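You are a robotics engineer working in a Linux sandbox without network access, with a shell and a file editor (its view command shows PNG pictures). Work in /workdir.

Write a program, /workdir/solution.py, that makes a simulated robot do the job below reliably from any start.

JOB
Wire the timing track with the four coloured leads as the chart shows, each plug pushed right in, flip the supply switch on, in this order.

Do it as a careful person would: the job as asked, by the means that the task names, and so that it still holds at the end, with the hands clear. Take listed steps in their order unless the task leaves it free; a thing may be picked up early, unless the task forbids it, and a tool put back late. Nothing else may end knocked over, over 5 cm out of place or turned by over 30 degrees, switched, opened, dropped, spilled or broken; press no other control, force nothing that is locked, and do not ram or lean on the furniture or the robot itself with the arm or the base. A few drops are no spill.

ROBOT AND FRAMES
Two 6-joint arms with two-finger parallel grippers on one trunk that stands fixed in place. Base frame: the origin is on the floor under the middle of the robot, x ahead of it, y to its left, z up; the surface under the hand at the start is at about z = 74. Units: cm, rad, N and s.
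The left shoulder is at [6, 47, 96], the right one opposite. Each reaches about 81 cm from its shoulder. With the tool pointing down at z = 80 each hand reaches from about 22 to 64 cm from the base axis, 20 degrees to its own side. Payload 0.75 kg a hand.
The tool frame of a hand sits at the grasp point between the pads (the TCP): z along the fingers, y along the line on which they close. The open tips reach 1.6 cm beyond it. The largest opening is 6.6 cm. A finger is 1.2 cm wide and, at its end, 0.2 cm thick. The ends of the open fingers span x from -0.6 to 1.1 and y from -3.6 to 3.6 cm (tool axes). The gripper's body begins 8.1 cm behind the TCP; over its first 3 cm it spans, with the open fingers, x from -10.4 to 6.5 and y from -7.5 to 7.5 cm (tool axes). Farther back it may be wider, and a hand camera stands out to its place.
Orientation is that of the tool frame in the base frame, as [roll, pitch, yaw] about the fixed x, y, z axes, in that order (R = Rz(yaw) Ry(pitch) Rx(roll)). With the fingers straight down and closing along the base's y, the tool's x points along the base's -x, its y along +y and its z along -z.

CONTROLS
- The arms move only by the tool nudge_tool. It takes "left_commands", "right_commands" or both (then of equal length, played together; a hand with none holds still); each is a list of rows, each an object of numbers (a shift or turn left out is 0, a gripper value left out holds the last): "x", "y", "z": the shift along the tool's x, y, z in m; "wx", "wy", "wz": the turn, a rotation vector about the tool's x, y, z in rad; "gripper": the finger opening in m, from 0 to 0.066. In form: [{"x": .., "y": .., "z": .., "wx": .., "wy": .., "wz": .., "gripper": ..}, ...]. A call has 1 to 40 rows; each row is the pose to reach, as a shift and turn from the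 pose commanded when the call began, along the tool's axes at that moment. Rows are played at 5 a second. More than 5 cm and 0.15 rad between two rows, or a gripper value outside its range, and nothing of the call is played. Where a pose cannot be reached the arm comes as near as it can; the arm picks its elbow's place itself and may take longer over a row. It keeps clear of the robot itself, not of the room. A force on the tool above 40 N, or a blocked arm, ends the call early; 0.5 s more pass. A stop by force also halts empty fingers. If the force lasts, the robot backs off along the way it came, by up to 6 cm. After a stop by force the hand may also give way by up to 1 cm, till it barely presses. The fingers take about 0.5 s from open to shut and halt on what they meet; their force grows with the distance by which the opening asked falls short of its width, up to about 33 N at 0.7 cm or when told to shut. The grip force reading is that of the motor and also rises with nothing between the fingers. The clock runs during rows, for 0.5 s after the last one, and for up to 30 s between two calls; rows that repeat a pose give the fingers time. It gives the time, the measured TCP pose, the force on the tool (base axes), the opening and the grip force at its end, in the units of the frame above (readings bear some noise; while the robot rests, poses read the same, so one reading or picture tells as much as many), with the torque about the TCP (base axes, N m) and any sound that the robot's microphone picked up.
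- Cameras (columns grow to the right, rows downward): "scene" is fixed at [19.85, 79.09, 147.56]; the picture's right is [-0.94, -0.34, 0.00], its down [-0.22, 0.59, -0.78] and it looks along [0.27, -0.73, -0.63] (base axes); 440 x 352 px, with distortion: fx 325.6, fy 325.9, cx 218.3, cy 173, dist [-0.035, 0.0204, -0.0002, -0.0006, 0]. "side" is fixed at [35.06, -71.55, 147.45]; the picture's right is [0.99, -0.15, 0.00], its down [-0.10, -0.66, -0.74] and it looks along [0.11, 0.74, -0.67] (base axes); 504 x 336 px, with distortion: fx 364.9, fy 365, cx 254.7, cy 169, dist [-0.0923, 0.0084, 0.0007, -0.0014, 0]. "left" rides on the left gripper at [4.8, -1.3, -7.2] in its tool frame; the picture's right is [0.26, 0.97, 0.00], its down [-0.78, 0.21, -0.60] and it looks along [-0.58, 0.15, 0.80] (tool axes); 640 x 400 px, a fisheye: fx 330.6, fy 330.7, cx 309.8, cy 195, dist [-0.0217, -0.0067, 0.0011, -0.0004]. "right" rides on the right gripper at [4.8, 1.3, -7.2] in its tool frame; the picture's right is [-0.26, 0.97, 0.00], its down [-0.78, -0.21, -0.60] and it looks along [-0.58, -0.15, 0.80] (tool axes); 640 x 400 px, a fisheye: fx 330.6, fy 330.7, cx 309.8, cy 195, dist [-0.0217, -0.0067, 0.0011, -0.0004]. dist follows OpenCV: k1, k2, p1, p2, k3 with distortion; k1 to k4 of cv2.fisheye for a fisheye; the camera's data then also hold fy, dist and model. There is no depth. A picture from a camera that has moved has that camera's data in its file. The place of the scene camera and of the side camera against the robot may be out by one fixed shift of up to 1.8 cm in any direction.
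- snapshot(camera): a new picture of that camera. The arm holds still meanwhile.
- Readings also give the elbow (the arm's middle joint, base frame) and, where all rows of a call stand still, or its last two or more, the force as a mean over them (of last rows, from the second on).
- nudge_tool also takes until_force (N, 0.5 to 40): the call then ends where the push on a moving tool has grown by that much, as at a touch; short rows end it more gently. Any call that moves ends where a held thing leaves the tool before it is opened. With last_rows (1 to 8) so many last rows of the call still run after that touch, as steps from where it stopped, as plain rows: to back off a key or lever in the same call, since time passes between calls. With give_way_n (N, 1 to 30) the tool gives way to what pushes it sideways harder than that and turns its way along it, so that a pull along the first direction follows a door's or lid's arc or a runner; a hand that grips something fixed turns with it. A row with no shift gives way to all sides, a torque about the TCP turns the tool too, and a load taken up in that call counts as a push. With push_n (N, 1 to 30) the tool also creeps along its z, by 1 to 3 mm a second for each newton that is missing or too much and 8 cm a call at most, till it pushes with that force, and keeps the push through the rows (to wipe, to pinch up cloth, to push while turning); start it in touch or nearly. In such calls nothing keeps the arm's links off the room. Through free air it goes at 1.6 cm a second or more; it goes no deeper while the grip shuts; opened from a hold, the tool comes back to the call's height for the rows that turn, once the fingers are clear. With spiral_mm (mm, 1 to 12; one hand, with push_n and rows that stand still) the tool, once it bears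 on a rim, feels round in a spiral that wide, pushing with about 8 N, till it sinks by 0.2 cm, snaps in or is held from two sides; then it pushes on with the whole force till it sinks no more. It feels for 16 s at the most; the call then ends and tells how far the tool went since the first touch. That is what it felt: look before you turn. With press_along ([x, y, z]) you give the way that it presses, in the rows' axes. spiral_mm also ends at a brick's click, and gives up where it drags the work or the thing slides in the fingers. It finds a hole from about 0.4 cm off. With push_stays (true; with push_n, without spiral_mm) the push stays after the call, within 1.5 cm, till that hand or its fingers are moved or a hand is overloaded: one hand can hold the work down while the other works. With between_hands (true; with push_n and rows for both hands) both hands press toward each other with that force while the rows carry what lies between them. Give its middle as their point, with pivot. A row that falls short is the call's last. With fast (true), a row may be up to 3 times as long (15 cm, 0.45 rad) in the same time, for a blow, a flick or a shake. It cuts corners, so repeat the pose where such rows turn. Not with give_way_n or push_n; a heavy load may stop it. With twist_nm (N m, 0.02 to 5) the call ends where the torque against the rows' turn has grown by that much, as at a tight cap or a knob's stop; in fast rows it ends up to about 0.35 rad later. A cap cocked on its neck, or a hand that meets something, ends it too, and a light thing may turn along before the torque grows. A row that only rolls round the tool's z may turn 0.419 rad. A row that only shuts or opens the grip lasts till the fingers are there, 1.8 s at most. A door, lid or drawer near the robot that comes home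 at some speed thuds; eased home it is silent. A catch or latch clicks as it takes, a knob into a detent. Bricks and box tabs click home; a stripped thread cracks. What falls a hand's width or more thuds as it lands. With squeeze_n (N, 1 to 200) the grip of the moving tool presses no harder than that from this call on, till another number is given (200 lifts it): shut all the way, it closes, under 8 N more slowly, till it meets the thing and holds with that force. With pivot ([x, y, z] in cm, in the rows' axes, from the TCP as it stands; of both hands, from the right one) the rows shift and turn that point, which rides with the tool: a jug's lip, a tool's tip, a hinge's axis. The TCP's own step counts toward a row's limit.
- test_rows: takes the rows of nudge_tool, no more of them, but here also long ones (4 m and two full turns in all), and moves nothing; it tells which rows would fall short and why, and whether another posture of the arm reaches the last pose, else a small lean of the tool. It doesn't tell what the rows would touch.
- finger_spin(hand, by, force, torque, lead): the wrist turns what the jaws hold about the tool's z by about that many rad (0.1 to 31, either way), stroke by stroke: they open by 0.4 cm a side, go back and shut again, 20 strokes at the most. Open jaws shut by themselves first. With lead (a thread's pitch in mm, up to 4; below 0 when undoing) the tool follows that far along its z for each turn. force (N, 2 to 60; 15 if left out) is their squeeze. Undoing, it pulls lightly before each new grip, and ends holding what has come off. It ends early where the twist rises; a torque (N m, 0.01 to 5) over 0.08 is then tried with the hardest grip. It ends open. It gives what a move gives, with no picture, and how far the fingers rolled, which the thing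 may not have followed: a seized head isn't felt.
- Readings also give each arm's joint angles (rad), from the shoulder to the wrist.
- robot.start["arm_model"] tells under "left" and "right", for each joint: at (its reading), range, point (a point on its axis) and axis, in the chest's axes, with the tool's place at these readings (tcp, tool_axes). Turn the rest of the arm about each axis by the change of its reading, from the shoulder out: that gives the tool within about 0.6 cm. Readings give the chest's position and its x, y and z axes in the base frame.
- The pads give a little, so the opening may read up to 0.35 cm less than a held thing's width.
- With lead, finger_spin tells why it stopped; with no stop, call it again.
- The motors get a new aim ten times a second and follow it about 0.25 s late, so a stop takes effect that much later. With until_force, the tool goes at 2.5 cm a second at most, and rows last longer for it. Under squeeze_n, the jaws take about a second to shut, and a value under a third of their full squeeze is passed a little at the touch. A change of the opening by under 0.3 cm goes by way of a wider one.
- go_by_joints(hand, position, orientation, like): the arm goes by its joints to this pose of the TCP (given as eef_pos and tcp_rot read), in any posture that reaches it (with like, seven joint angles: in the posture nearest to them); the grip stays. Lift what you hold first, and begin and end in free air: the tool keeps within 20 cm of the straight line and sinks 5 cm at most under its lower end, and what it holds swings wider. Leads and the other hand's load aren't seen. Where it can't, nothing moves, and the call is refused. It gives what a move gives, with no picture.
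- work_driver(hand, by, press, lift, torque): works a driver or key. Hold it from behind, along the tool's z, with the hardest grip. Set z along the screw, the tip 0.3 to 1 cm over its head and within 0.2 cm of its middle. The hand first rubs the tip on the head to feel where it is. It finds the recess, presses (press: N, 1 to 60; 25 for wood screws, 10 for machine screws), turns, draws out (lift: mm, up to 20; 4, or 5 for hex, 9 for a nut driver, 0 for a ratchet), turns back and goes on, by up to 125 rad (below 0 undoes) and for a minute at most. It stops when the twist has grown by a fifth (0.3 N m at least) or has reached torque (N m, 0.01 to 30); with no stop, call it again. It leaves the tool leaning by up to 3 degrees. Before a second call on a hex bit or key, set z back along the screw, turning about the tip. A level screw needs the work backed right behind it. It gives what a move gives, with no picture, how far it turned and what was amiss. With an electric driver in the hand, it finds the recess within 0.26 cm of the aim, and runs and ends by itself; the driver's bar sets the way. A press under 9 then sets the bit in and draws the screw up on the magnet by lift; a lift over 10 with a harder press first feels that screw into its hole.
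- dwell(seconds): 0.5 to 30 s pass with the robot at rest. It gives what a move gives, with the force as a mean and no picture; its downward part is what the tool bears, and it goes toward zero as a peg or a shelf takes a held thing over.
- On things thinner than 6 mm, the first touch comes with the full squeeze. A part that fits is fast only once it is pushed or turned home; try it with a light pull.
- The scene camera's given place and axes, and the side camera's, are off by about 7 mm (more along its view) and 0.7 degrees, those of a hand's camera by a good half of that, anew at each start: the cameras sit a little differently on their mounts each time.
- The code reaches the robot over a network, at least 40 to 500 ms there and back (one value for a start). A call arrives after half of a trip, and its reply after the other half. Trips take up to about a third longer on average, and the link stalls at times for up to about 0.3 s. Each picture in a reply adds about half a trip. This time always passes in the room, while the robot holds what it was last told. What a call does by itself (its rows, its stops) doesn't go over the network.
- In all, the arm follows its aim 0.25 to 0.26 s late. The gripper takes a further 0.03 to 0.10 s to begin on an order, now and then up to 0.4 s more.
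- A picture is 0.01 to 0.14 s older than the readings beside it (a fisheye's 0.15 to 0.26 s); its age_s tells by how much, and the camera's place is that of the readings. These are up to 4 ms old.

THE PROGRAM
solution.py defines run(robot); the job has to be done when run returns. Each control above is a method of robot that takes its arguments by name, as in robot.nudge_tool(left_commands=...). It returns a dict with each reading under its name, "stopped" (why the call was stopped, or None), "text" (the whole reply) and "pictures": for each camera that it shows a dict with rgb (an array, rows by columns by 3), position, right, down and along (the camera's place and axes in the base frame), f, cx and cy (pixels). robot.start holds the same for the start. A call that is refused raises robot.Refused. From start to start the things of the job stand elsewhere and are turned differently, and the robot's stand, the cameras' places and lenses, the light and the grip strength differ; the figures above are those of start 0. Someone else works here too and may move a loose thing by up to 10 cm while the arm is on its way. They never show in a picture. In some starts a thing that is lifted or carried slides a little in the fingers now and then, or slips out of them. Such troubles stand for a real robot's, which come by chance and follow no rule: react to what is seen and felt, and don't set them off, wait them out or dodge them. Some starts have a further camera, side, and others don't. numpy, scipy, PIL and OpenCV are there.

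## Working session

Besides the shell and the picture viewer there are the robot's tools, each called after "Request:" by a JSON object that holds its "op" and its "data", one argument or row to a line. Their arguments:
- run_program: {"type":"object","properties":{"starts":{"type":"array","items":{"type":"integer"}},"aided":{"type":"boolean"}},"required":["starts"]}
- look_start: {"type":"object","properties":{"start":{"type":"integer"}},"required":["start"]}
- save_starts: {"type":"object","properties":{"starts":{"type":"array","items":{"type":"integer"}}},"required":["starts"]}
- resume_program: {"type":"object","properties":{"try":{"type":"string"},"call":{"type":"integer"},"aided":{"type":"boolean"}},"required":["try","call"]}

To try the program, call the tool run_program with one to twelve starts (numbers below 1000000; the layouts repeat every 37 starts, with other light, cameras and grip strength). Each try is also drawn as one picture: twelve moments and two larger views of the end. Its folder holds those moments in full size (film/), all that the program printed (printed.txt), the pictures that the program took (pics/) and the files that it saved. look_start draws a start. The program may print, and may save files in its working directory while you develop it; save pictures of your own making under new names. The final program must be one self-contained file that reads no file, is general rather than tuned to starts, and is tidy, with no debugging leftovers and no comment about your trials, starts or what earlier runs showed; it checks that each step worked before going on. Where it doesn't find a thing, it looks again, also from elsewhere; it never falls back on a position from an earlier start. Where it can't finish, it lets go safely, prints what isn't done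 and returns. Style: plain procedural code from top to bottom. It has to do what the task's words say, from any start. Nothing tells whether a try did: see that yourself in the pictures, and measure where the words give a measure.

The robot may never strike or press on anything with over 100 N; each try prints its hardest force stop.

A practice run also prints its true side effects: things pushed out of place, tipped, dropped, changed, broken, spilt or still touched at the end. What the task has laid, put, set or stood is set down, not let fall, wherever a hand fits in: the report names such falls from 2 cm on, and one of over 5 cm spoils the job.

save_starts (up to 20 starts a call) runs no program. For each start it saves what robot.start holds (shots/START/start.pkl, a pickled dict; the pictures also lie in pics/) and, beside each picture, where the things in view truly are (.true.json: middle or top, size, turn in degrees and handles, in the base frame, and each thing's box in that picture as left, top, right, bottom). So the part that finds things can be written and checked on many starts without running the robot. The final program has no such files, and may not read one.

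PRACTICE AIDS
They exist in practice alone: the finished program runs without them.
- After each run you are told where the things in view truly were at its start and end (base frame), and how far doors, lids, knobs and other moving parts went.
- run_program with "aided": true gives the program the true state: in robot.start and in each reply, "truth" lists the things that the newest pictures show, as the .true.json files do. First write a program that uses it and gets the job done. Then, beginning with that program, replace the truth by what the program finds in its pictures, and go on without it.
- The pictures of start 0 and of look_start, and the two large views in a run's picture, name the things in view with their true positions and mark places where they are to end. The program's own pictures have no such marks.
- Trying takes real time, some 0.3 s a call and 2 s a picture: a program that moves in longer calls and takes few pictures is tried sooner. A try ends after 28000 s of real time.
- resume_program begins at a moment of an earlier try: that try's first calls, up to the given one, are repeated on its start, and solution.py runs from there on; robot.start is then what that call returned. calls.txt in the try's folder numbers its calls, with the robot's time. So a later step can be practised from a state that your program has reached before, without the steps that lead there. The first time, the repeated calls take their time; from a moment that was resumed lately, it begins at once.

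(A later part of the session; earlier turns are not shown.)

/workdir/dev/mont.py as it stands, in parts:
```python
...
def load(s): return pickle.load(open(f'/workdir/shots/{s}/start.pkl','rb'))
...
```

```bash
cd /workdir; cat src/e_look.py src/g_plan.py src/h_switch.py | grep -v '#D$'
```

```text
# ---------------------------------------------------------------- looking around

TILT = 0.35  # of the fingers, ahead from the vertical
PLAN_STEP = 0.2  # cm between the points of the plan of the table
# From where each hand reads the print at first: x, y and z of the fingertips, and the way it faces.
LOOKOUTS = {
    "left": [(-13, 27, 10, -0.26), (-10, 36, 7, 0.3), (-15, 33, 12, -0.4), (-13, 24, 11, 0.0), (-12, 42, 10, 0.0)],
    "right": [(-13, 2, 10, 0.26), (-10, 3, 7, 0.7), (-15, 6, 12, 0.5), (-13, -3, 11, 0.4), (-12, 9, 10, 0.3)],
}
# From where a hand looks down on the table: x of the fingertips, how far to its own side of the middle, and its tilt.
OVERVIEWS = [(-21, 7, -0.08), (-16.5, 19, 0.03), (-26, 19, -0.16)]


def park(cell, hand, inward=0.26):
    """Raises the open hand over its own side of the table, out of the other one's way."""
    tool = tool_pose(np.array([36, hand.side * 34, TABLE_HEIGHT + 29]), -hand.side * inward)
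    tool = inv(boxes_in_base(cell.state)) @ tool
    if norm(step_between(true_tool(cell, hand), tool) * [1, 1, 1, 20, 20, 20]) > 3:
        travel(cell, hand, tool, WIDE)


def make_room(cell, hand):
    park(cell, cell.hands[hand.side > 0])


def lower_first(cell):
    return sorted(cell.hands, key=lambda hand: hand.read[2, 3])


def get_bearings(cell):
    """Finds how the cameras sit on the hands, and where the boxes are for either arm."""
    pictures, unknown = cell.robot.start["pictures"], cell.cov.copy()
    for hand in cell.hands:
        hand.calibrated = calibrate_mount(hand, make_view(pictures[hand.name], None))
        realign(cell, hand)
    for inward in (0.26, 0.6, 0.0, 0.26):
        cell.state[3:], cell.cov[:] = 0, unknown
        with suppress(GiveUp):
            if find_timer(cell, pictures.values()):
                for hand in cell.hands:
                    make_room(cell, hand)
                    calibrate_arm(cell, hand)
                return
        for hand in lower_first(cell):
            park(cell, hand, inward)
        pictures = {name: cell.robot.snapshot(camera=name)["pictures"][name] for name in pictures}
    raise GiveUp("the boxes aren't to be seen")


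def calibrate_arm(cell, hand):
    """Looks at the print until two views in a row bear each other out."""
    before, agreeing = (cell.state.copy(), cell.cov.copy()), 0
    for *tip, yaw in LOOKOUTS[hand.name] * 2:
        travel(cell, hand, tool_pose(np.array(tip), yaw, TILT), WIDE)
        view = look(cell, hand)
        hand.calibrated = hand.calibrated or calibrate_mount(hand, view)
        agreeing = agreeing + 1 if hand.calibrated and len(locate(cell, hand, view)) >= 6 else 0
        if agreeing == 2:
            return
        if not agreeing:
            cell.state[:], cell.cov[:] = before
    raise GiveUp(f"the {hand.name} camera doesn't find the boxes")


def seated_shadow(cell, view):
    return shadow(view, [part + socket_place(socket) for socket, colour in cell.seated.items()
                         for part in plug_solids(colour)[:3]], margin=2)


def look_at_boxes(cell, hand):
    view = look(cell, hand)
    view.marks = locate(cell, hand, view, seated_shadow(cell, view))
    return view


def look_at_table(cell, hand):
    """A view in which neither the boxes nor the plugs in them count as leads."""
    view = look_at_boxes(cell, hand)
    near = [box for box in OBSTACLES if (box.mean(0) - view.pose[:3, 3]) @ view.pose[:3, 2] > 0]
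    view.colours["black"] &= ~shadow(view, [np.array(list(product(*box.T))) for box in near])
    for socket, colour in cell.seated.items():
        view.colours[colour] &= ~shadow(view, [plug_solids(colour)[0] + socket_place(socket)], margin=4)
    return view


def empty_sockets(cell, colour):
    return [socket for socket in CHART[colour] if socket not in cell.seated]


def survey(cell, aside):
    """Looks over the table with both hands. Draws a plan of each colour, and notes the loose plugs."""
    x, y = np.mgrid[TABLE_X[0]:TABLE_X[1]:PLAN_STEP, TABLE_Y[0]:TABLE_Y[1]:PLAN_STEP]
    places = np.dstack([x, y, 0 * x + 0.3])
    cell.plan, nearest, plugs = {colour: np.zeros(x.shape, np.float32) for colour in CHART}, 0 * x + 56, []
    for hand, (ahead, outward, tilt) in product(lower_first(cell), OVERVIEWS):
        tip = np.array([ahead, 16 + hand.side * (outward + aside), 32])
        tool = tool_pose(tip, -hand.side * (0.26 + 0.02 * aside), tilt)
        if within_reach(cell, hand, tool, margin=0.05):
            travel(cell, hand, tool, WIDE)
            view = look_at_table(cell, hand)
            pixels, distance = project(view, places), norm(places - view.pose[:3, 3], axis=2)
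            better = (sample(grown(view.hidden, 2), pixels, 1) < 0.01) & (distance < nearest)
            nearest[better] = distance[better]
            for colour in CHART:
                cell.plan[colour][better] = sample(view.colours[colour], pixels)[better]
                if empty_sockets(cell, colour):
                    plugs += spot_plugs(view, colour)
    dark = np.pad(cell.plan["black"], 11, "edge")
    cell.plan["black"] = cv2.morphologyEx(dark, cv2.MORPH_TOPHAT, np.ones((11, 11)))[11:-11, 11:-11]
    cell.loose = {colour: [] for colour in CHART}
    for plug in sorted(plugs, key=lambda plug: -plug.clarity):
        known = cell.loose[plug.colour]
        if (len(known) < len(empty_sockets(cell, plug.colour))
                and all(norm(other.pose[:3, 3] - plug.pose[:3, 3]) > 5 for other in known)):
            known.append(plug)


def on_plan(plan, points):
    return sample(plan, (points[..., 1::-1] - [TABLE_Y[0], TABLE_X[0]]) / PLAN_STEP)


def crowding(cell, colour, spot, length=1.0, width=1.7):
    """How much of the room about a spot on a lead is taken by other leads, or by its own turns."""
    along, across = np.mgrid[-length:length:11j, -width:width:21j]
    points = carry(spot, np.dstack([along, across, 0 * along]))
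    return np.max([on_plan(plan, points) * ((name != colour) | (abs(across) > 1.2))
                   for name, plan in cell.plan.items()], axis=0).mean()


def plug_crowding(cell, plug):
    """How much is in the way of the fingers at a plug, or would be lifted by its nose."""
    return max(crowding(cell, plug.colour, plug.pose @ rigid(GRIP_POINT)),
               0.3 * crowding(cell, plug.colour, plug.pose @ rigid([0.3, 0, 0]), 1.1, 1.2))


def follow_lead(cell, colour, spot):
    """Spots along a lead, a cm apart, back from the given one and as far as the lead can be made out."""
    plan = cv2.GaussianBlur(cell.plan[colour], (0, 0), 1)
    spots, unseen = [rigid([*spot[:2, 3], 0.2], [0, 0, heading(spot)])], 0
    bends = np.linspace(-0.6, 0.6, 25)
    ways = -np.c_[np.cos(bends), np.sin(bends), 0 * bends]
    while len(spots) < LEAD_LENGTH and unseen < 3:
        scores = on_plan(plan, carry(spots[-1], ways[:, None] * np.linspace(0.5, 2, 7)[:, None])).mean(1)
        best = (scores - 0.2 * abs(bends)).argmax()
        unseen = unseen + 1 if scores[best] < 0.15 else 0
        spots.append(spots[-1] @ rigid(ways[best], [0, 0, bends[best]]))
    return spots[:len(spots) - unseen]


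def trace_from(cell, plug):
    """The spots along a plug's lead, and the numbers of those at which it meets another."""
    spots = follow_lead(cell, plug.colour, plug.pose @ rigid(PLUG_TAIL))
    return spots, [number for number, spot in enumerate(spots) if crowding(cell, plug.colour, spot, 0.5, 0.7) > 0.04]


def lost_end(cell, colour, known):
    """Where a lead passes out of sight, on the longest stretch that leads away from its known end; or None."""
    seeds = np.argwhere(cell.plan[colour] > 0.6) * PLAN_STEP + [TABLE_X[0], TABLE_Y[0]]
    seeds = seeds[(seeds[:, 0] > TABLE_X[0] + 3) & (seeds[:, 0] < -3) & (seeds[:, 1] < TABLE_Y[1] - 3)]
    longest = []
    for x, y in cell.chance.permutation(seeds)[:25]:
        end = follow_lead(cell, colour, rigid([x, y, 0], [0, 0, cell.chance.uniform(0, 2 * np.pi)]))[-1]
        longest = max(longest, follow_lead(cell, colour, end @ ABOUT_TURN), key=len)
    if len(longest) < 8:
        return None
    return max(longest[0], longest[-1] @ ABOUT_TURN, key=lambda end: norm(end[:3, 3] - known))


# ---------------------------------------------------------------- choosing the next step

HOOKING_LENGTH = 11  # cm behind the fingers, within which a lead takes along what lies across it
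# Grips, the surest first. Rolled or askew, a hand leans away from the boxes.
FIRM_GRIPS = [Grip(tilt, roll, opening=2.3 if roll else NARROW)
              for roll in (0, 0.2, -0.2, 0.3, -0.3, 0.4, -0.4) for tilt in TILTS]
LIGHT_GRIPS = [Grip(0.0), Grip(-0.25)] + [Grip(0.15, roll, opening=2.3) for roll in (0.4, -0.4, 0.5, -0.5)]
# Grips on a bare lead, by how doubtful they are; each leans either way and faces either end.
LEAD_GRIPS = {doubt: [Grip(tilt, way * roll, way * skew + about, opening, 0.8 * tilt)
                      for tilt, roll, skew, opening in grips
                      for way in ((1, -1) if roll or skew else (1,)) for about in (0, np.pi)]
              for doubt, grips in ((0.0, [(0.1, 0, 0, 2.0), (0.3, 0, 0, 2.0), (0.1, 0.25, 0, 1.6)]),
                                   (0.3, [(0.45, 0, 0.5, 2.2), (0.6, 0, 0.75, NARROW)]),
                                   (1.2, [(0.1, 0.36, 0, 1.4), (0.1, 0.45, 0, 1.4), (0.1, 0.5, 0, 1.1)]))}


def on_table(places):
    return (places[:, 0] > TABLE_X[0] + 4) & (places[:, 1] > TABLE_Y[0] + 7) & (places[:, 1] < TABLE_Y[1] - 5)


def slack(cell, colour, places, used=0.0):
    """How much of a lead that is plugged in at one end is to spare with a point of it at these places."""
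    for socket in CHART[colour]:
        if socket in cell.seated:
            return LEAD_LENGTH - used - norm(places - socket_place(socket) - PLUG_TAIL, axis=-1)
    return LEAD_LENGTH + 0 * places[..., 0]


def fenced(cell, colour, start, goals):
    """Whether the straight ways to these goals cross another lead that hangs between its two sockets."""
    plan = sum(plan * (name != colour and not empty_sockets(cell, name)) for name, plan in cell.plan.items())
    return on_plan(plan, np.linspace(start, goals, 100)).max(0) > 0.4


def overhang(cell, plug, start, goals, used=0.0):
    """How far a loose lead, held this far from a plug and brought to these goals, may get over the table's edge.

    It bows out toward the robot or, being stiff, shoves its other plug along.
    """
    others = [other for other in cell.loose[plug.colour] if other is not plug]
    if not others:
        return 0 * goals[..., 0]
    x, y, _ = carry(others[0].pose, PLUG_TAIL)
    bow = 0.4 * np.sqrt(np.maximum((LEAD_LENGTH - used) ** 2 - (goals[..., 1] - y) ** 2, 0))
    shove = goals[..., 1] - start[1] - max(TABLE_Y[1] - 6 - y, 0)
    return np.maximum(TABLE_X[0] + 2 + bow - (goals[..., 0] + x) / 2, np.maximum(shove, 0))


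def hooks(spots, crossings, held, ways):
    """Whether a lead, held at this one of its spots and carried these ways, would hook one that crosses it."""
    places = np.reshape([(spots[crossing] - spots[held])[:3, 3] for crossing in crossings
                         if held <= crossing < held + HOOKING_LENGTH], (-1, 3)) - spots[held][:3, 0]
    return (ways @ places.T > (places ** 2).sum(1)).any(-1)


def can_carry(cell, hand, start, goal):
    way = [start, *carrying_way(start, goal), goal]
    return (within_reach(cell, hand, *way)
            and all(clearance(cell, tool, 2 * PLUG_RADIUS) > 0.5 for tool in way_through(cell, hand, way)))


def plan_plugging(cell, socket, plug):
    """The step that takes a plug straight to its socket, or None."""
    spot, steps = plug.pose @ rigid(GRIP_POINT), []
    for rank, (hand, tilt, roll) in enumerate(approaches(cell, socket)):
        grip = next((grip for grip in FIRM_GRIPS if grip.tilt == tilt and can_grip(cell, hand, spot, grip)), None)
        if grip and can_carry(cell, hand, grip_pose(spot, grip), socket_pose(socket, tilt, roll, 4)):
            steps.append((0.07 * rank + abs(grip.roll), (plug_in, hand, plug, grip, socket, roll)))
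    return min(steps, key=lambda step: step[0])[1] if steps else None


def plan_laying_aside(cell, socket, plug):
    """The step that lays a plug on a free spot from which it can be taken to its socket, or None."""
    start = plug.pose @ rigid(GRIP_POINT)
    givers = [(hand, grip) for grip, hand in product(FIRM_GRIPS + LIGHT_GRIPS, cell.hands)
              if can_grip(cell, hand, start, grip)]
    takers = [(hand, Grip(tilt)) for hand, tilt, _ in approaches(cell, socket)[:4]]
    spots = [rigid([x, y - cell.state[1], 0], [0, 0, yaw])
             for x, y, yaw in product(range(-23, -9, 2), range(-8, 9, 2), np.radians(range(-75, 76, 25)))]

    def cost(spot):
        return (25 * crowding(cell, plug.colour, spot, 3.0, 3.0) + 0.03 * (norm((spot - start)[:2, 3]) - spot[0, 3])
                + 0.25 * overhang(cell, plug, start[:3, 3], spot[:3, 3])
                + 0.5 * abs(wrapped(heading(spot) - heading(start))) + 0.1 * cell.chance.random())

    for spot in sorted(spots, key=cost) if givers else []:
        if (slack(cell, plug.colour, carry(spot, [-3, 0, 0])) > 3 and norm((spot - start)[:2, 3]) > 3
                and overhang(cell, plug, start[:3, 3], spot[:3, 3]) < 6
                and any(can_grip(cell, hand, spot, grip, margin=0.06) for hand, grip in takers)):
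            for hand, grip in givers[:2]:
                if (can_grip(cell, hand, spot, Grip(grip.tilt))
                        and can_carry(cell, hand, grip_pose(start, grip), grip_pose(spot, Grip(grip.tilt)))):
                    return lay_aside, hand, plug, grip, spot
    return None


def rate_pulls(cell, plug, spots, crossings, held, ways, takers):
    """How bad it is to draw a plug's lead these ways, held at this one of its spots; infinite where it won't do.

    The plug follows fully along the lead, and sideways the less, the farther from it the lead is held.
    """
    place, start = spots[held][:3, 3], carry(plug.pose, GRIP_POINT)
    goals, span = place + ways, norm(start - place)
    ahead = (start - place) / span
    pushed = ways @ ahead
    trail = span * ahead - max(1 - 8 / span, 0) * (ways - np.outer(pushed, ahead))
    trail /= norm(trail, axis=1)[:, None]
    ends = goals + span * trail

    taken = np.max([plan for colour, plan in cell.plan.items() if colour != plug.colour], axis=0) > 0.5
    room = PLAN_STEP * cv2.distanceTransform((~taken).astype(np.uint8), cv2.DIST_L2, 5)
    rooms = on_plan(room, ends - trail * np.arange(10)[:, None, None])
    still_under = np.max([0 * pushed] + [np.minimum(crossing + pushed + 7, HOOKING_LENGTH - crossing - pushed)
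                                         for crossing in crossings if crossing < HOOKING_LENGTH], axis=0)
    apart, over = distance_to_obstacles(ends, cell.seated), overhang(cell, plug, place, goals, held)
    wrists = carry(boxes_in_base(cell.state), ends - 7 * trail)
    reach = np.min([norm((wrists - hand.points[1])[:, :2], axis=1) for hand in takers], axis=0)
    gains = (0.5 * (np.minimum(rooms[0], 4) + np.minimum(rooms.min(0), 1.5) + np.minimum(apart, 6))
             + 0.3 * np.minimum(ends[:, 0] + cell.state[0] - TRUNK_FRONT, 11) + np.minimum(trail[:, 0], 0))
    costs = (0.03 * norm(ways, axis=1) + 0.005 * held * np.maximum(pushed, 0) + 0.15 * still_under
             + 0.01 * reach + 0.12 * np.maximum(reach - 52, 0) + 0.15 * np.maximum(goals[:, 1] + 20 - TABLE_Y[1], 0)
             + 0.25 * over + hooks(spots, crossings, held, ways) + fenced(cell, plug.colour, place, goals) - gains)
    unseen = 0 if plug.clarity else max(slack(cell, plug.colour, spots[-1][:3, 3], len(spots)), 0)
    fine = (on_table(goals) & on_table(ends) & (goals[:, 0] < -7) & (norm(ends - start, axis=1) > 3) & (over < 6)
            & ((pushed < 0) | (apart > 3) & (plug.clarity > 0)) & (slack(cell, plug.colour, goals, unseen + held) > 4))
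    if plug.clarity and not cell.misses[plug.colour]:
        fine &= costs < costs[norm(ways, axis=1).argmin()]
    return np.where(fine, costs + 0.2 * cell.chance.random(len(ways)), np.inf)


def plan_pulling(cell, socket, plug):
    """The step that draws a plug by its lead to where there's room around it, and out from under others; or None."""
    ways, options = np.array([[x, y, 0] for x, y in product(range(-20, 21, 2), repeat=2)]), []
    spots, crossings = trace_from(cell, plug)
    takers = [hand for hand, _, _ in approaches(cell, socket)] or cell.hands
    for held, spot in list(enumerate(spots))[3:30]:
        if crowding(cell, plug.colour, spot, 1.4) <= 0.02:
            costs = (rate_pulls(cell, plug, spots, crossings, held, ways, takers) + 0.04 * held
                     + 0.15 * sum(abs(crossing - held) < 7 for crossing in crossings)
                     + sum(norm((spot - tried)[:2, 3]) < 3 for tried in cell.pulled))
            places = [spot[:3, 3] + ways[best] for best in costs.argsort()[:6] if costs[best] < np.inf]
            options += [(costs.min() + doubt, spot, places, grips) for doubt, grips in LEAD_GRIPS.items() if places]
    for _, spot, places, grips in sorted(options, key=lambda option: option[0]):
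        for grip, hand in product(grips, cell.hands):
            for place in places if can_grip(cell, hand, spot, grip) else []:
                goal = rigid(place, spot[:3, :3])
                height = CARRY_HEIGHT if fenced(cell, plug.colour, spot[:3, 3], place[None]).any() else 2.5
                ends = grip_pose(spot, grip, height), grip_pose(goal, grip, height)
                if (can_grip(cell, hand, goal, grip) and within_reach(cell, hand, *ends)
                        and all(clearance(cell, tool, 0.4) > 0.5 for tool in line(*ends))):
                    return pull_clear, hand, plug.colour, spot, grip, goal, height
    return None


def order_of_work(cell):
    """The sockets in an order in which no lead is laid over plugs that are still to be taken.

    The two leads nearest to the boxes go first, their outer ends before those on the timer.
    """
    colours = sorted(CHART, key=lambda colour: -np.mean([plug.pose[0, 3] for plug in cell.loose[colour]] or [0]))
    return ([CHART[colour][end] for end in (1, 0) for colour in colours[:2]]
            + [CHART[colour][end] for colour in colours[2:] for end in (1, 0)])


def choose_step(cell, order):
    """The next step, as a function with its hand and further arguments, or None. What has failed comes later."""
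    options = []
    for colour, sockets in CHART.items():
        empty, loose = empty_sockets(cell, colour), cell.loose[colour]
        middle = np.mean([SOCKETS[socket][1] for socket in sockets])
        for socket in empty if loose else []:
            plug = max(loose, key=lambda plug: plug.pose[1, 3] * (SOCKETS[socket][1] - middle))
            doubt = 3 * (len(empty) - len(loose))
            way = socket_place(socket) - [10, 0, 0] - plug.pose[:3, 3]
            hard = (1.5 * (plug_crowding(cell, plug) > 0.03) + 0.2 * cell.misses[colour]
                    + 0.8 * (colour != cell.on_top and hooks(*trace_from(cell, plug), 0, way)))
            options += [(doubt + hard, plan_plugging, socket, plug), (doubt + 0.55, plan_pulling, socket, plug),
                        (doubt + hard + 0.5, plan_laying_aside, socket, plug)]
        if empty:
            known = [socket_place(socket) for socket in sockets if socket not in empty]
            known += [plug.pose[:3, 3] for plug in loose]
            end = lost_end(cell, colour, known[0] if known else np.zeros(3))
            if end is not None:
                unseen = SimpleNamespace(colour=colour, pose=end @ rigid(-PLUG_TAIL), clarity=0)
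                options.append((0.5 if len(loose) < len(empty) else 4, plan_pulling, empty[0], unseen))

    def cost(option):
        extra, planner, socket, _ = option
        return extra + 0.6 * order.index(socket) + 0.1 * cell.tries[socket, planner] ** 2

    for _, planner, socket, plug in sorted(options, key=cost):
        step = planner(cell, socket, plug)
        if step:
            cell.tries[socket, planner] += 1
            return step
    return None


def wire(cell):
    """Plugs all in, with a new look at the table before each step. Each socket is checked at once and at the end."""
    fruitless, order, verified = 0, None, False
    while not verified or cell.unchecked or len(cell.seated) < len(SOCKETS):
        if fruitless > 4 or cell.stops > 10 or sum(cell.tries.values()) > 50:
            raise GiveUp("a plug can't be found, reached or pushed in")
        try:
            if cell.unchecked:
                check_socket(cell, cell.unchecked.pop(0))
            elif len(cell.seated) == len(SOCKETS):
                cell.unchecked, verified = list(SOCKETS), True
            else:
                fruitless, verified = fruitless + 1, False
                survey(cell, 3 * (fruitless - 1))
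                order = order or order_of_work(cell)
                step = choose_step(cell, order)
                if step:
                    action, hand, *arguments = step
                    fruitless, cell.on_top = 0, None
                    make_room(cell, hand)
                    action(cell, hand, *arguments)
        except GiveUp:
            recover(cell, lower_first(cell)[0])


# ---------------------------------------------------------------- the switch

ROCKER = np.array([3.55, 0.0, 8.0])  # where the fingertips are when they have pressed its "on" end down
LAMP = np.array([3.9, -3.0, 7.0])


def look_at_switch(cell, hand):
    travel(cell, hand, tool_pose(ROCKER + [-4.5, 0, 4.5], 0.1, 0.45), WIDE)
    return look_at_boxes(cell, hand)


def lamp_is_lit(view):
    """Whether a spot at the lamp's place is brighter than the supply's top around it."""
    x, y = np.mgrid[-1.2:1.2:25j, -0.9:0.9:19j]
    patch = sample(view.rgb, project(view, LAMP + np.dstack([x, y, 0 * x]))).reshape(-1, 3)
    red, green, _ = (patch / np.median(patch, axis=0)).T
    return np.sum((red > 1.18) & (green > 1.15)) > 12


def switch_on(cell):
    """Presses the rocker with the shut fingers, a little deeper each time, until it clicks and the lamp is lit."""
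    hand = cell.hands[1]
    make_room(cell, hand)
    look_at_switch(cell, hand)
    for deepest in (0.7, 1.0, 1.3):
        move(cell, hand, tool_pose(ROCKER + [0, 0, 2.2], 0.1, 0.5), opening=0)
        with suppress(GiveUp):
            for depth in np.arange(-0.3, deepest, 0.3):
                if "click" in move(cell, hand, tool_pose(ROCKER - [0, 0, depth], 0.1, 0.5), stride=0.3, free=False):
                    break
        shift(cell, hand, [0, 0, 3], free=False)
        if lamp_is_lit(look_at_switch(cell, hand)):
            return
    raise GiveUp("the supply's lamp doesn't light")


def run(robot):
    cell = set_up(robot)
    try:
        get_bearings(cell)
        wire(cell)
        switch_on(cell)
    except GiveUp as reason:
        missing = [f"plug the {colour} lead into {socket}"
                   for colour in CHART for socket in empty_sockets(cell, colour)]
        print(f"Stopped, as {reason}. Not done: {', '.join(missing + ['switch the supply on'])}.")
    for hand in lower_first(cell):
        with suppress(GiveUp):
            park(cell, hand)
```

View /workdir/start0/pics/000_left.png

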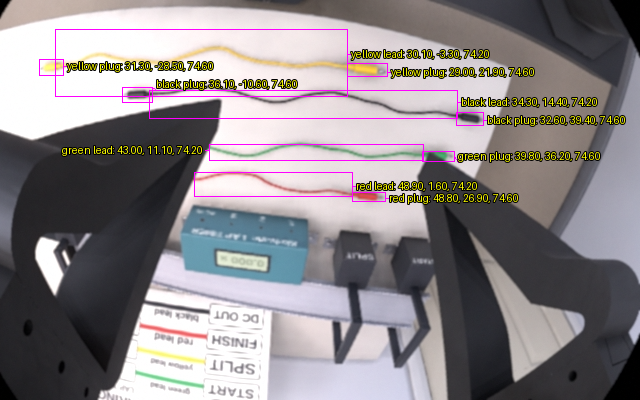

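```bash
cd /workdir; cat src/c_see.py src/d_plugs.py | grep -v '#D$'
```

```text
# ---------------------------------------------------------------- pictures

def given_pose(picture):
    return rigid(picture["position"], np.transpose([picture["right"], picture["down"], picture["along"]]))


def project(view, points, pose=None):
    """Pixels of points, seen from the view's own pose or another."""
    x, y, z = np.moveaxis(carry(inv(view.pose if pose is None else pose), points), -1, 0)
    lens = view.lens
    k = lens.get("dist", np.zeros(5))
    if lens.get("model") == "fisheye":
        radius = np.hypot(x, y) + 1e-9
        angle = np.arctan2(radius, z)
        square = np.minimum(angle, 1.5) ** 2
        scale = angle * (1 + square * (k[0] + square * (k[1] + square * (k[2] + square * k[3])))) / radius
    else:
        z = np.maximum(z, 1e-3)
        square = np.minimum((x * x + y * y) / z ** 2, 1.5)
        scale = (1 + square * (k[0] + square * (k[1] + square * k[4]))) / z
    return np.stack([lens["f"] * scale * x + lens["cx"], lens.get("fy", lens["f"]) * scale * y + lens["cy"]], -1)


def sample(image, pixels, outside=0):
    """The image's values at pixels, given as rows by columns by 2."""
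    pixels = np.clip(pixels, -1e4, 1e4).astype(np.float32)
    return cv2.remap(image.astype(np.float32, copy=False), pixels, None, cv2.INTER_LINEAR, borderValue=outside)


def shadow(view, solids, pose=None, margin=0):
    """The mask of the pixels that convex solids, given by their corners, cover."""
    mask = np.zeros(view.grey.shape, np.uint8)
    for corners in solids:
        parts = np.linspace(0, 0.5, 4)[:, None, None, None]
        points = corners[None, :, None] * parts + corners[None, None] * (1 - parts)
        pixels = np.clip(project(view, points.reshape(-1, 3), pose), -2000, 2000)
        cv2.fillConvexPoly(mask, cv2.convexHull(np.round(pixels * 8).astype(np.int32)), 1, shift=3)
    return grown(mask, margin)


def grown(mask, margin):
    disc = cv2.getStructuringElement(cv2.MORPH_ELLIPSE, (2 * margin + 1, 2 * margin + 1))
    return cv2.dilate(mask.astype(np.uint8), disc) > 0


def finger_points(points, side, width):
    return (points + [0, width / 2, 0]) * [1, side, 1]


def make_view(picture, pose):
    rgb = picture["rgb"].astype(np.float32)
    lens = {key: value for key, value in picture.items() if key != "rgb"}
    grey = cv2.cvtColor(rgb, cv2.COLOR_RGB2GRAY)
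    return SimpleNamespace(rgb=rgb, grey=grey, lens=lens, pose=pose, hidden=np.zeros(grey.shape, bool))


def white_balanced(view, places):
    """The view's colours as parts of the white that it shows at these places on the table."""
    pixels = project(view, places)
    table = sample(view.rgb, pixels)[sample(view.hidden, pixels, 1) < 0.01]
    if len(table) < 100:
        table = view.rgb[~view.hidden]
    bright = table.sum(1)
    return view.rgb / np.median(table[bright >= np.median(bright)], axis=0)


def look(cell, hand):
    """A new picture of the hand's camera, with the pixels that its nearer finger and both fingers hide."""
    picture = cell.robot.snapshot(camera=hand.name)["pictures"][hand.name]
    view = make_view(picture, true_tool(cell, hand) @ hand.mount)
    mask_fingers(view, hand)
    sort_colours(view)
    return view


def mask_fingers(view, hand):
    near, far = (shadow(view, [finger_points(part, side, hand.width) for part in FINGER_PARTS], hand.mount, 2)
                 for side in (-hand.side, hand.side))
    rows, columns = np.indices(view.grey.shape)
    rim = np.hypot(columns - view.lens["cx"], rows - view.lens["cy"]) > 0.98 * view.lens["f"]
    view.near_finger, view.hidden = near, near | far | rim


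def find_edges(image, pixels, normals, reach):
    """Along each normal: how far away the image falls most steeply, and how steeply (per pixel).

    In a colour image, the fall is that from the colour at the inner end to the one at the outer end.
    """
    steps = np.arange(-reach - 1, reach + 1.01, 0.25)
    profiles = sample(image, pixels[:, None] + steps[:, None] * normals[:, None])
    if profiles.ndim == 3:
        contrast = profiles[:, :4].mean(1) - profiles[:, -4:].mean(1)
        profiles = np.einsum("nsc,nc->ns", profiles, contrast / (norm(contrast, axis=1)[:, None] + 1e-6))
    fall = -4 * ndimage.gaussian_filter1d(profiles, 2.5, axis=1, order=1, mode="nearest")[:, 3:-3]
    best = fall.argmax(1)
    inside = (best > 0) & (best < fall.shape[1] - 1)
    return steps[3:-3][best], fall.max(1) * inside


def fit_edges(pixels_at, guess, spread, found, normals, weights, tolerance):
    """The parameters, near zero within spread, that lay pixels_at(parameters) on the edges found."""
    for _ in range(4):
        pixels = pixels_at(guess)
        misses = ((found - pixels) * normals).sum(1)
        jacobian = np.stack([((pixels_at(guess + 1e-4 * unit) - pixels) * normals).sum(1) / 1e-4
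                             for unit in np.eye(len(guess))], 1)
        trust = weights / (tolerance ** 2 * (1 + (misses / tolerance) ** 2 / 2) ** 2)
        information = jacobian.T * trust @ jacobian + np.diag(spread ** -2.0)
        guess = guess + np.linalg.solve(information, jacobian.T @ (trust * misses) - guess / spread ** 2)
    return guess, misses


def calibrate_mount(hand, view):
    """Finds how the camera sits on the hand from the outline of the open fingers. Tells whether that worked."""
    points, ahead = [], []
    for side in (1, -1):
        for (start, end), count in zip(finger_points(FINGER_EDGES, side, hand.width), (16, 5, 16)):
            points.append(np.linspace(start, end, count + 2)[1:-1])
            ahead.append(points[-1] + 1e-3 * side * (end - start))
    points, ahead = np.vstack(points), np.vstack(ahead)

    def pixels_at(step, where=points):
        return project(view, where, nudged(hand.mount, step))

    def normals_at(step):
        along = pixels_at(step, ahead) - pixels_at(step)
        return along[:, ::-1] * [1, -1] / norm(along, axis=1)[:, None]

    soft = cv2.GaussianBlur(np.minimum(view.grey, 140), (0, 0), 2)
    shifts = np.mgrid[-1:1.01:0.125, -1:1.01:0.125, -1.2:1.21:0.2].reshape(3, -1).T
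    pixels, normals = project(view, points - shifts[:, None], hand.mount), normals_at(np.zeros(6))
    contrast = sample(soft, pixels + 4 * normals) - sample(soft, pixels - 4 * normals)
    step = np.r_[shifts[contrast.mean(1).argmax()], 0, 0, 0]
    spread = np.array([0.4, 0.4, 0.4, 0.004, 0.004, 0.004])
    for reach in (7, 3, 2):
        pixels, normals = pixels_at(step), normals_at(step)
        away, steepness = find_edges(-view.grey, pixels, normals, reach)
        step, misses = fit_edges(pixels_at, step, spread, pixels + away[:, None] * normals, normals,
                                 steepness > 6, reach / 4)
    if np.mean((steepness > 6) & (abs(misses) < 0.8)) < 0.75:
        return False
    hand.mount = nudged(hand.mount, step)
    return True


# ---------------------------------------------------------------- finding the boxes

def lay_out(text):
    """The letters of a text as lists of strokes, about the middle of its base line, one unit high."""
    letters, x = [], 0
    for index, letter in enumerate(text):
        width, strokes = GLYPHS[letter]
        if strokes:
            letters.append([np.array([point.split(",") for point in stroke.split()], float) + [x, 0]
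                            for stroke in strokes.split("|")])
        x += width + KERNING.get(text[index:index + 2], 0)
    return [[(stroke - [x / 2, 0]) / 40 for stroke in strokes] for strokes in letters]


def draw_fronts():
    """For each box a drawing of its front, and the marks on it (letters and sockets) to look for."""
    fronts, fine, border = [], 4 * PRINT_SCALE, 3.0
    for box, (x, middle, width, height) in BOXES.items():
        corner = np.array([middle + width / 2 + border, height + border])
        size = np.round(np.array([width + 2 * border, height + 2 * border]) * PRINT_SCALE).astype(int)
        ink = np.zeros(4 * size[::-1], np.uint8)
        marks = []
        for _, text, y, z, tall in (label for label in LABELS if label[0] == box):
            for strokes in lay_out(text):
                strokes = [stroke * [-tall, tall] + [y, z] for stroke in strokes]
                lines = [np.round(((corner - stroke) * fine + 1.5) * 8).astype(np.int32) for stroke in strokes]
                cv2.polylines(ink, lines, False, 255, round(0.18 * tall * fine), shift=3)
                ends = np.vstack(strokes)
                marks.append((np.r_[x, (ends.min(0) + ends.max(0)) / 2], None))
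        drawing = ink.astype(np.float32) / 255
        z, y = corner[::-1, None, None] - (np.indices(drawing.shape) - 1.5) / fine
        for name, (owner, place, radius) in SOCKETS.items():
            if owner == box:
                distance = np.hypot(y - place, z - SOCKET_Z)
                ring, hole = (0.1, -0.5) if box in ("timer", "supply") else (0.45, -0.1)
                drawing[distance < radius + 0.11] = ring
                drawing[distance < radius] = hole
                marks.append((socket_place(name), name))
        plain = (abs(y - middle) < width / 2 - 0.25) & (z > 0.3) & (z < height - 0.2)
        fronts.append(SimpleNamespace(
            corner=np.r_[x, corner], marks=marks, plain=plain[::4, ::4],
            drawing=cv2.resize(drawing, None, fx=0.25, fy=0.25, interpolation=cv2.INTER_AREA)))
    return fronts


def match_mark(view, hidden, front, place, socket, doubt):
    """Looks for a mark as far around its place as the doubt about the camera's pose asks.

    Gives its shift on the front, the noise of that, and how the shift depends on the camera's pose.
    """
    ray = place - view.pose[:3, 3]
    grain = norm(ray) / view.lens["f"] * np.hypot(1, ray[1:] / ray[0])
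    if ray[0] < 0.45 * norm(ray) or grain.max() > (0.12 if socket else 0.17):
        return None
    jacobian = np.c_[-ray[1:] / ray[0], np.eye(2)] @ np.c_[-np.eye(3), cross_matrix(ray)]
    search = np.clip(3.5 * np.sqrt(np.diag(jacobian @ doubt @ jacobian.T).max()), 0.25, 7.0)
    if socket and search > 1.5:
        return None
    half = [0.56, 0.56] if socket else [np.clip(1.5 * search, 0.64, 2.0), 0.8]
    (wide, tall), reach = np.round(np.array(half) * PRINT_SCALE).astype(int), int(search * PRINT_SCALE)
    column, row = np.round((front.corner - place)[1:] * PRINT_SCALE).astype(int)
    skip = 2 if search > 1.5 else 1
    reach -= reach % skip
    rows, columns = np.mgrid[row - tall - reach:row + tall + reach + 1:skip,
                             column - wide - reach:column + wide + reach + 1:skip]
    if not -100 < project(view, place)[0] < view.grey.shape[1] + 100:
        return None
    pixels = project(view, front.corner - np.dstack([0 * rows, columns, rows]) / PRINT_SCALE)
    seen = (sample(hidden, pixels, 1) < 0.01).astype(np.float32)
    if not seen.any():
        return None
    blur = np.maximum(0.9 * grain * PRINT_SCALE, skip - 0.4)
    window = np.s_[row - tall:row + tall + 1:skip, column - wide:column + wide + 1:skip]
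    pattern = cv2.GaussianBlur(front.drawing, (0, 0), sigmaX=blur[0], sigmaY=blur[1])[window]
    scores = masked_correlation(sample(view.grey, pixels), seen, pattern, front.plain[window].astype(np.float32))
    v, u = np.unravel_index(scores.argmax(), scores.shape)
    near = scores[max(v - 1, 0):v + 2, max(u - 1, 0):u + 2]
    if scores[v, u] < 0.7 or near.shape != (3, 3) or near.min() == 0:
        return None
    mixed = (near[0, 2] + near[2, 0] - near[0, 0] - near[2, 2]) / 4
    bend = np.array([[2 * near[1, 1] - near[1, 0] - near[1, 2], mixed],
                     [mixed, 2 * near[1, 1] - near[0, 1] - near[2, 1]]])
    if np.linalg.eigvalsh(bend)[0] < 0.002:
        return None
    peak = np.array([u, v]) + np.linalg.solve(bend, [near[1, 2] - near[1, 0], near[2, 1] - near[0, 1]]) / 2
    noise = np.diag((0.006 if socket else 0.015) ** 2 + (0.15 * grain) ** 2 + (0.02 * search) ** 2)
    noise += 0.15 * (1 - scores[v, u]) * inv(bend) * (skip / PRINT_SCALE) ** 2
    return SimpleNamespace(shift=(reach - peak * skip) / PRINT_SCALE, noise=noise, jacobian=jacobian,
                           score=scores[v, u], socket=socket, place=place)


def masked_correlation(image, seen, pattern, valid):
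    """Normalised correlation over the pixels that count in both; 0 where too little of the pattern is seen."""
    def total(a, b):
        return cv2.matchTemplate(a * seen, b * valid, cv2.TM_CCORR).astype(float)

    image = image - image[seen > 0].mean()
    count = np.maximum(total(seen, valid), 1)
    image_sum, pattern_sum = total(image, valid), total(seen, pattern)
    image_power = total(image ** 2, valid) - image_sum ** 2 / count
    pattern_power = total(seen, pattern ** 2) - pattern_sum ** 2 / count
    product = total(image, pattern) - image_sum * pattern_sum / count
    enough = (pattern_power > 0.45 * valid.sum() * pattern[valid > 0].var()) & (image_power > 4 * count)
    return np.where(enough, product / np.sqrt(np.maximum(image_power * pattern_power, 1e-6)), 0)


def consensus(matches, step, doubt):
    """The change of the camera's pose that most matches agree on, its covariance, and these matches."""
    best = (np.zeros(6), doubt, [])
    matches = sorted(matches, key=lambda match: -match.score)
    for seed in matches[:8]:
        mean, cov, agreed = np.zeros(6), doubt, []
        for match in [seed] + [other for other in matches if other is not seed]:
            surprise = match.shift + match.jacobian @ (step - mean)
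            weight = inv(match.jacobian @ cov @ match.jacobian.T + match.noise)
            if surprise @ weight @ surprise < 16:
                gain = cov @ match.jacobian.T @ weight
                mean, cov = mean + gain @ surprise, cov - gain @ match.jacobian @ cov
                agreed.append(match)
        if sum(match.score ** 4 for match in agreed) > sum(match.score ** 4 for match in best[2]):
            best = (mean, cov, agreed)
    return best


def locate(cell, hand, view, covered=False):
    """Corrects the view's pose and the arm's calibration by the print in the picture. Gives the marks used."""
    expected = true_tool(cell, hand) @ hand.mount
    jacobian = np.stack([step_between(expected, true_tool(cell, hand, cell.state + 1e-4 * unit) @ hand.mount) / 1e-4
                         for unit in np.eye(len(cell.state))], 1)
    doubt = left = jacobian @ cell.cov @ jacobian.T
    hidden, step = (view.hidden | covered).astype(np.float32), np.zeros(6)
    for attempt in range(4):
        view.pose = nudged(expected, step)
        matches = [match_mark(view, hidden, front, place, socket, left)
                   for front in cell.fronts for place, socket in front.marks]
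        before = step
        step, left, agreed = consensus([match for match in matches if match], step, doubt)
        if not agreed or (attempt and norm((step - before) * [1, 1, 1, 15, 15, 15]) < 0.1):
            break
    if len(agreed) < (2 if np.trace(doubt[:3, :3]) < 0.3 else 5):
        view.pose = expected
        return []
    gain = cell.cov @ jacobian.T @ inv(doubt)
    cell.state += gain @ step
    cell.cov -= gain @ (doubt - left) @ gain.T
    cell.cov = (cell.cov + cell.cov.T) / 2
    view.pose = nudged(expected, step)
    cell.state[hand.play] += step_between(true_tool(cell, hand), view.pose @ inv(hand.mount))
    cell.cov[hand.play, hand.play] += np.diag((0.15 * PLAY_SPREAD) ** 2)
    return agreed


def find_timer(cell, pictures):
    """Sets the boxes' frame roughly, from the teal timer in these pictures. Tells whether it's seen."""
    _, middle, width, height = BOXES["timer"]
    x, y = np.mgrid[25:85:0.5, -45:45:0.5]
    table, votes = np.dstack([x, y, 0 * x + TABLE_HEIGHT]), np.zeros(x.shape, np.float32)
    for picture in pictures:
        view = make_view(picture, given_pose(picture))
        red, green, blue = np.moveaxis(cv2.GaussianBlur(white_balanced(view, table[:50]), (0, 0), 1), -1, 0)
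        teal = (red < 0.9 * green - 0.07) & (blue > green) & (blue < 1.3 * green)
        for part in (0.1, 0.5, 0.9):
            votes += sample(teal, project(view, table + [0, 0, part * height])) / 3
    inner, outer = (ndimage.uniform_filter(votes, (round(2 * BOX_DEPTH) + rim, round(2 * width) + rim), mode="constant")
                    for rim in (0, 40))
    best = np.unravel_index((inner - outer).argmax(), votes.shape)
    found = inner[best] - outer[best] > 0.3
    if found:
        cell.state[:3] = x[best] - BOX_DEPTH / 2, y[best] - middle, TABLE_HEIGHT
    return found


# ---------------------------------------------------------------- finding the plugs

TINTS = {"green": (-0.25, 1.0, -0.75), "yellow": (0.1, 0.9, -1.0), "red": (1.0, -0.9, -0.1)}
PLUG_MIDDLE = np.array([-BODY_LENGTH / 2, 0.0, 0.0])
ON_TABLE = np.array([0.4, 0.4, 0.06, 0.15, 0.04, 0.12])  # how far a plug's pose may be out, in its own axes


def sort_colours(view):
    """Marks the pixels of each lead's colour."""
    x, y = np.mgrid[TABLE_X[0]:TABLE_X[1]:0.5, TABLE_Y[0]:TABLE_Y[1]:0.5]
    view.balanced = white_balanced(view, np.dstack([x, y, 0 * x]))
    red, green, blue = np.moveaxis(cv2.GaussianBlur(view.balanced, (0, 0), 0.7), -1, 0)
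    top = np.maximum(np.maximum(red, green), blue)
    tints = np.array([green - np.maximum(red, blue), np.minimum(red, green) - blue, red - np.maximum(green, blue)])
    tinted = tints.max(0) > 0.16 * top + 0.03
    view.colours = {name: tinted & (tints.argmax(0) == index) for index, name in enumerate(TINTS)}
    height = max(view.pose[2, 3], 5)
    surroundings = np.ones((int(2.5 * view.lens["f"] / height) | 1,) * 2)
    dark = top < (0.47 + 0.0025 * height) * np.clip(cv2.morphologyEx(top, cv2.MORPH_CLOSE, surroundings), 0.6, 1)
    margin = round(0.35 * view.lens["f"] / height)
    glints = ~grown(~grown(dark & ~tinted & ~view.hidden, margin), margin) & (top < 0.75)
    view.colours["black"] = ~tinted & (dark | glints)


def ring(x, radius, count):
    angles = (np.arange(count) + 0.5) * 2 * np.pi / count
    return np.c_[np.full(count, x), np.c_[np.cos(angles), np.sin(angles)] * radius / np.cos(np.pi / count)]


def plug_solids(colour):
    """The corners of a plug's body, its sleeve, the first bit of its lead, and its pin."""
    back, end = -BODY_LENGTH, -BODY_LENGTH - SLEEVE_LENGTH
    length, radius = PINS[colour]
    return [np.r_[ring(0, PLUG_RADIUS, 8), ring(back, PLUG_RADIUS, 8)],
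            np.r_[ring(back, 0.38, 16), ring(end, 0.28, 16)],
            np.r_[ring(end, 0.22, 8), ring(end - 1.2, 0.3, 8)],
            np.r_[ring(0, radius, 8), ring(length, radius, 8)]]


def plug_outline(view, colour, pose):
    """Points of the plug (own axes) on the outline of its body and sleeve, and the outline's normals there."""
    solids = plug_solids(colour)
    pixels = [project(view, carry(pose, corners)).astype(np.float32) for corners in solids]
    hulls = [cv2.convexHull(corners, returnPoints=False)[:, 0] for corners in pixels]
    points, normals = [], []
    for part in (0, 1):
        for start, end in zip(hulls[part], np.roll(hulls[part], -1)):
            along = pixels[part][end] - pixels[part][start]
            count = int(min(norm(along) / 2.5, 30))
            points += list(np.linspace(solids[part][start], solids[part][end], 2 * count + 1)[1::2])
            normals += [[along[1], -along[0], part]] * count
    points, normals = np.reshape(points, (-1, 3)), np.reshape(normals, (-1, 3))
    free = [all(cv2.pointPolygonTest(pixels[other][hulls[other]], tuple(pixel), True) < -1.5
                for other in range(4) if other != part)
            for pixel, part in zip(project(view, carry(pose, points)), normals[:, 2])]
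    return points[free], normals[free, :2] / norm(normals[free, :2], axis=1)[:, None]


def fit_plug(view, colour, pose, spread, search=True):
    """Lays a plug's outline on the picture, from a pose that is right within spread.

    Gives the pose, and the share of the outline in view that lies on an edge.
    """
    def pose_at(step):
        return pose @ rigid(PLUG_MIDDLE + step[:3], step[3:]) @ rigid(-PLUG_MIDDLE)

    if colour == "black":
        image, hidden, faint = -np.sqrt(np.minimum(view.balanced.mean(2), 0.9)), view.hidden, 0.012
    else:
        image, hidden, faint = view.balanced @ np.float32(TINTS[colour]), view.near_finger, 0.02
    others = np.any([view.colours[name] for name in TINTS if name != colour], axis=0)
    hidden, step = grown(hidden | grown(others, 1), 1).astype(np.float32), np.zeros(6)
    points, normals = plug_outline(view, colour, pose)
    if search and len(points):
        draws = np.random.default_rng(0).normal(size=(2000, 6)) * np.linspace(0, 1.8, 2000)[:, None] ** 0.5
        turns = Rotation.from_rotvec(draws[:, 3:] * spread[3:] * [0, 1, 1]).as_matrix()
        places = (points - PLUG_MIDDLE) @ turns.transpose(0, 2, 1) + (PLUG_MIDDLE + draws[:, :3] * spread[:3])[:, None]
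        pixels = project(view, carry(pose, places))
        soft = cv2.GaussianBlur(image, (0, 0), 2)
        contrast = (sample(soft, pixels - 3 * normals) - sample(soft, pixels + 3 * normals)) / faint
        scores = (np.tanh(contrast / 8) * (1 - sample(hidden, pixels, 1))).mean(1) - 0.004 * (draws ** 2).sum(1)
        step = draws[scores.argmax()] * spread * [1, 1, 1, 0, 1, 1]
    for reach in (6, 4, 2, 2):
        points, normals = plug_outline(view, colour, pose_at(step))
        pixels = project(view, carry(pose_at(step), points))
        seen = sample(hidden, pixels[None], 1)[0] < 0.01 if len(points) else []
        if sum(seen) < max(8, 0.2 * len(points)):
            return pose, 0.0
        points, pixels, normals = points[seen], pixels[seen], normals[seen]
        away, steepness = find_edges(image, pixels, normals, reach)
        step, misses = fit_edges(lambda guess: project(view, carry(pose_at(guess), points)), step, spread,
                                 pixels + away[:, None] * normals, normals, 0.4 * (steepness > faint), reach / 4)
    return pose_at(step), np.mean((steepness > faint) & (abs(misses) < 1.0))


def spot_plugs(view, colour):
    """The plugs of this colour that lie on the table in this view, the clearest first."""
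    mask = view.colours[colour].astype(np.float32)
    mask[np.any([view.hidden] + [view.colours[name] for name in CHART if name != colour], axis=0)] = 0.5
    x, y = np.mgrid[TABLE_X[0]:TABLE_X[1]:0.2, TABLE_Y[0]:TABLE_Y[1]:0.2]
    places = np.dstack([x, y, 0 * x + PLUG_RADIUS])
    rays = places - view.pose[:3, 3]
    plan = (sample(mask, project(view, places)) > 0.6) & (norm(rays[..., :2], axis=2) < -1.6 * rays[..., 2])
    depth = 0.2 * cv2.distanceTransform(plan.astype(np.uint8), cv2.DIST_L2, 5)
    places = places[(depth > 0.45) & (cv2.dilate(depth, np.ones((9, 9))) < 1.5)]
    places = places[distance_to_obstacles(places) > 0]
    places = places[::len(places) // 500 + 1]
    if not len(places):
        return []
    yaws = np.arange(48) * np.pi / 24
    turns = Rotation.from_euler("z", yaws[:, None]).as_matrix()

    def share(along, across):
        points = np.array([[a, b, 0] for a in along for b in across]) @ turns.transpose(0, 2, 1)
        return sample(mask, project(view, (places[:, None, None] + points).reshape(-1, len(points[0]), 3)), 0.5).mean(1)

    body = share((-1.3, -0.7, 0, 0.7, 1.3), (-0.45, 0, 0.45))
    tail = share((-1.9, -2.4, -2.8, -3.2), (-0.1, 0.1))
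    around = share((-1.2, 0, 1.2), (-1.1, 1.1)) + share((-3.0, -2.4, 2.1), (-0.6, 0.6)) + share((2.8, 3.3), (-0.1, 0.1))
    scores = (2 * body + tail - 0.6 * around).reshape(len(places), -1) / 3
    plugs = []
    while scores.max() > 0.75 and len(plugs) < 3:
        place, yaw = np.unravel_index(scores.argmax(), scores.shape)
        pose, match = fit_plug(view, colour, rigid(places[place], turns[yaw]) @ rigid(-PLUG_MIDDLE), ON_TABLE, False)
        if match > 0.4:
            plugs.append(SimpleNamespace(colour=colour, pose=pose, clarity=scores[place, yaw] + 0.2 * match))
        scores[norm(places - places[place], axis=1) < 3.5] = 0
    return sorted(plugs, key=lambda plug: -plug.clarity)


def find_lead(view, colour, spot, close):
    """The place and direction of a lead that lies by itself on the table near a spot, or None.

    From close by, the fingers' shadows can't be told from a black neighbour.
    """
    along, across = np.mgrid[-1.2:1.21:0.1, -1.4:1.41:0.05]
    points = np.dstack([along, across, 0 * along])
    pixels = project(view, carry(spot, points))
    found, grey = sample(view.colours[colour] & ~view.hidden, pixels) > 0.5, sample(view.balanced.mean(2), pixels)
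    if colour == "black" and found.any():
        found &= grey < np.percentile(grey[found], 15) + 0.08
    points = points[found]
    if len(points) < 60 or np.ptp(points[:, 0]) < 1.0:
        return None
    slope, offset = np.polyfit(points[:, 0], points[:, 1], 1)
    others = np.any([view.colours[name] for name in (TINTS if close else CHART) if name != colour], axis=0)
    beside = sample(others & ~grown(view.hidden, 4), pixels)[abs(across - offset - slope * along) < 0.8].mean()
    if np.std(points[:, 1] - slope * points[:, 0]) > 0.25 or beside > 0.04:
        return None
    return spot @ rigid([0, offset, 0], [0, 0, np.arctan(slope)])
```

```bash
cd /workdir; ls runs | tail -15; ls runs/044_start769 runs/044_start769/pics | head -30; ls dev; cat shots/0/pics/*scene.true.json | python3 -c "
import json,sys
d=json.load(sys.stdin)
for t in (d if isinstance(d,list) else d.get('things',d)): print(str(t)[:260])" | grep -vi 'plug\|lead'; df -h . | tail -1
```

```text
042_start323
042_start326
043_start325
044_start746
044_start756
044_start758
044_start760
044_start762
044_start763
044_start764
044_start767
044_start769
044_start770
044_start772
044_start773
runs/044_start769:
calls.txt
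film
film.png
log.pkl
pics
printed.txt
solution.py
trace.txt

runs/044_start769/pics:
000_left.json
000_left.png
000_right.json
000_right.png
000_scene.json
000_scene.png
000_side.json
000_side.png
006_left.json
006_left.png
008_left.json
008_left.png
012_right.json
012_right.png
014_right.json
014_right.png
017_right.json
017_right.png
019_right.json
again.py
ba.pkl
ba.py
body.py
build.sh
cam.py
cell.py
dry.py
ed.py
errfit.py
exp_base.py
fing.pkl
fing.py
fing2.py
fing3.py
font.py
hist
kin.py
lag.py
lag2.py
lib.py
loose.py
mont.py
mosaic.pkl
mosaic.py
names.py
plans.py
plugs.py
push.py
replay.py
show.py
sm
snap.py
sp
src_v031
src_v042
src_v044
src_v1
ss
stiff.py
t1.py
t10.py
t11.py
t12.py
t13.py
t14.py
t15.py
t16.py
t17.py
t18.py
t19.py
t2.py
t20.py
t21.py
t22.py
t23.py
t24.py
t25.py
t26.py
t27.py
t3.py
t30.py
t31.py
t32.py
t33.py
t4.py
t5.py
t6.py
t7.py
t8.py
t9.py
tail.py
tr
x1.py
x2.py
x3.py
x4.py
x5.py
x6.py
x7.py
x8.py
x9.py
{'name': 'supply switch', 'centre': [59.1, -13.0, 81.5], 'handles': [[59.1, -13.0, 81.9]], 'moves': 'turns', 'axis': [0.0, -1.0, 0.0], 'pivot': [59.0, -13.0, 81.2], 'now': -12.0, 'shut_open': [-12.0, 12.0], 'box': [201, 143, 211, 148]}
/dev/vda        252G   16G   66G  19% /
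```

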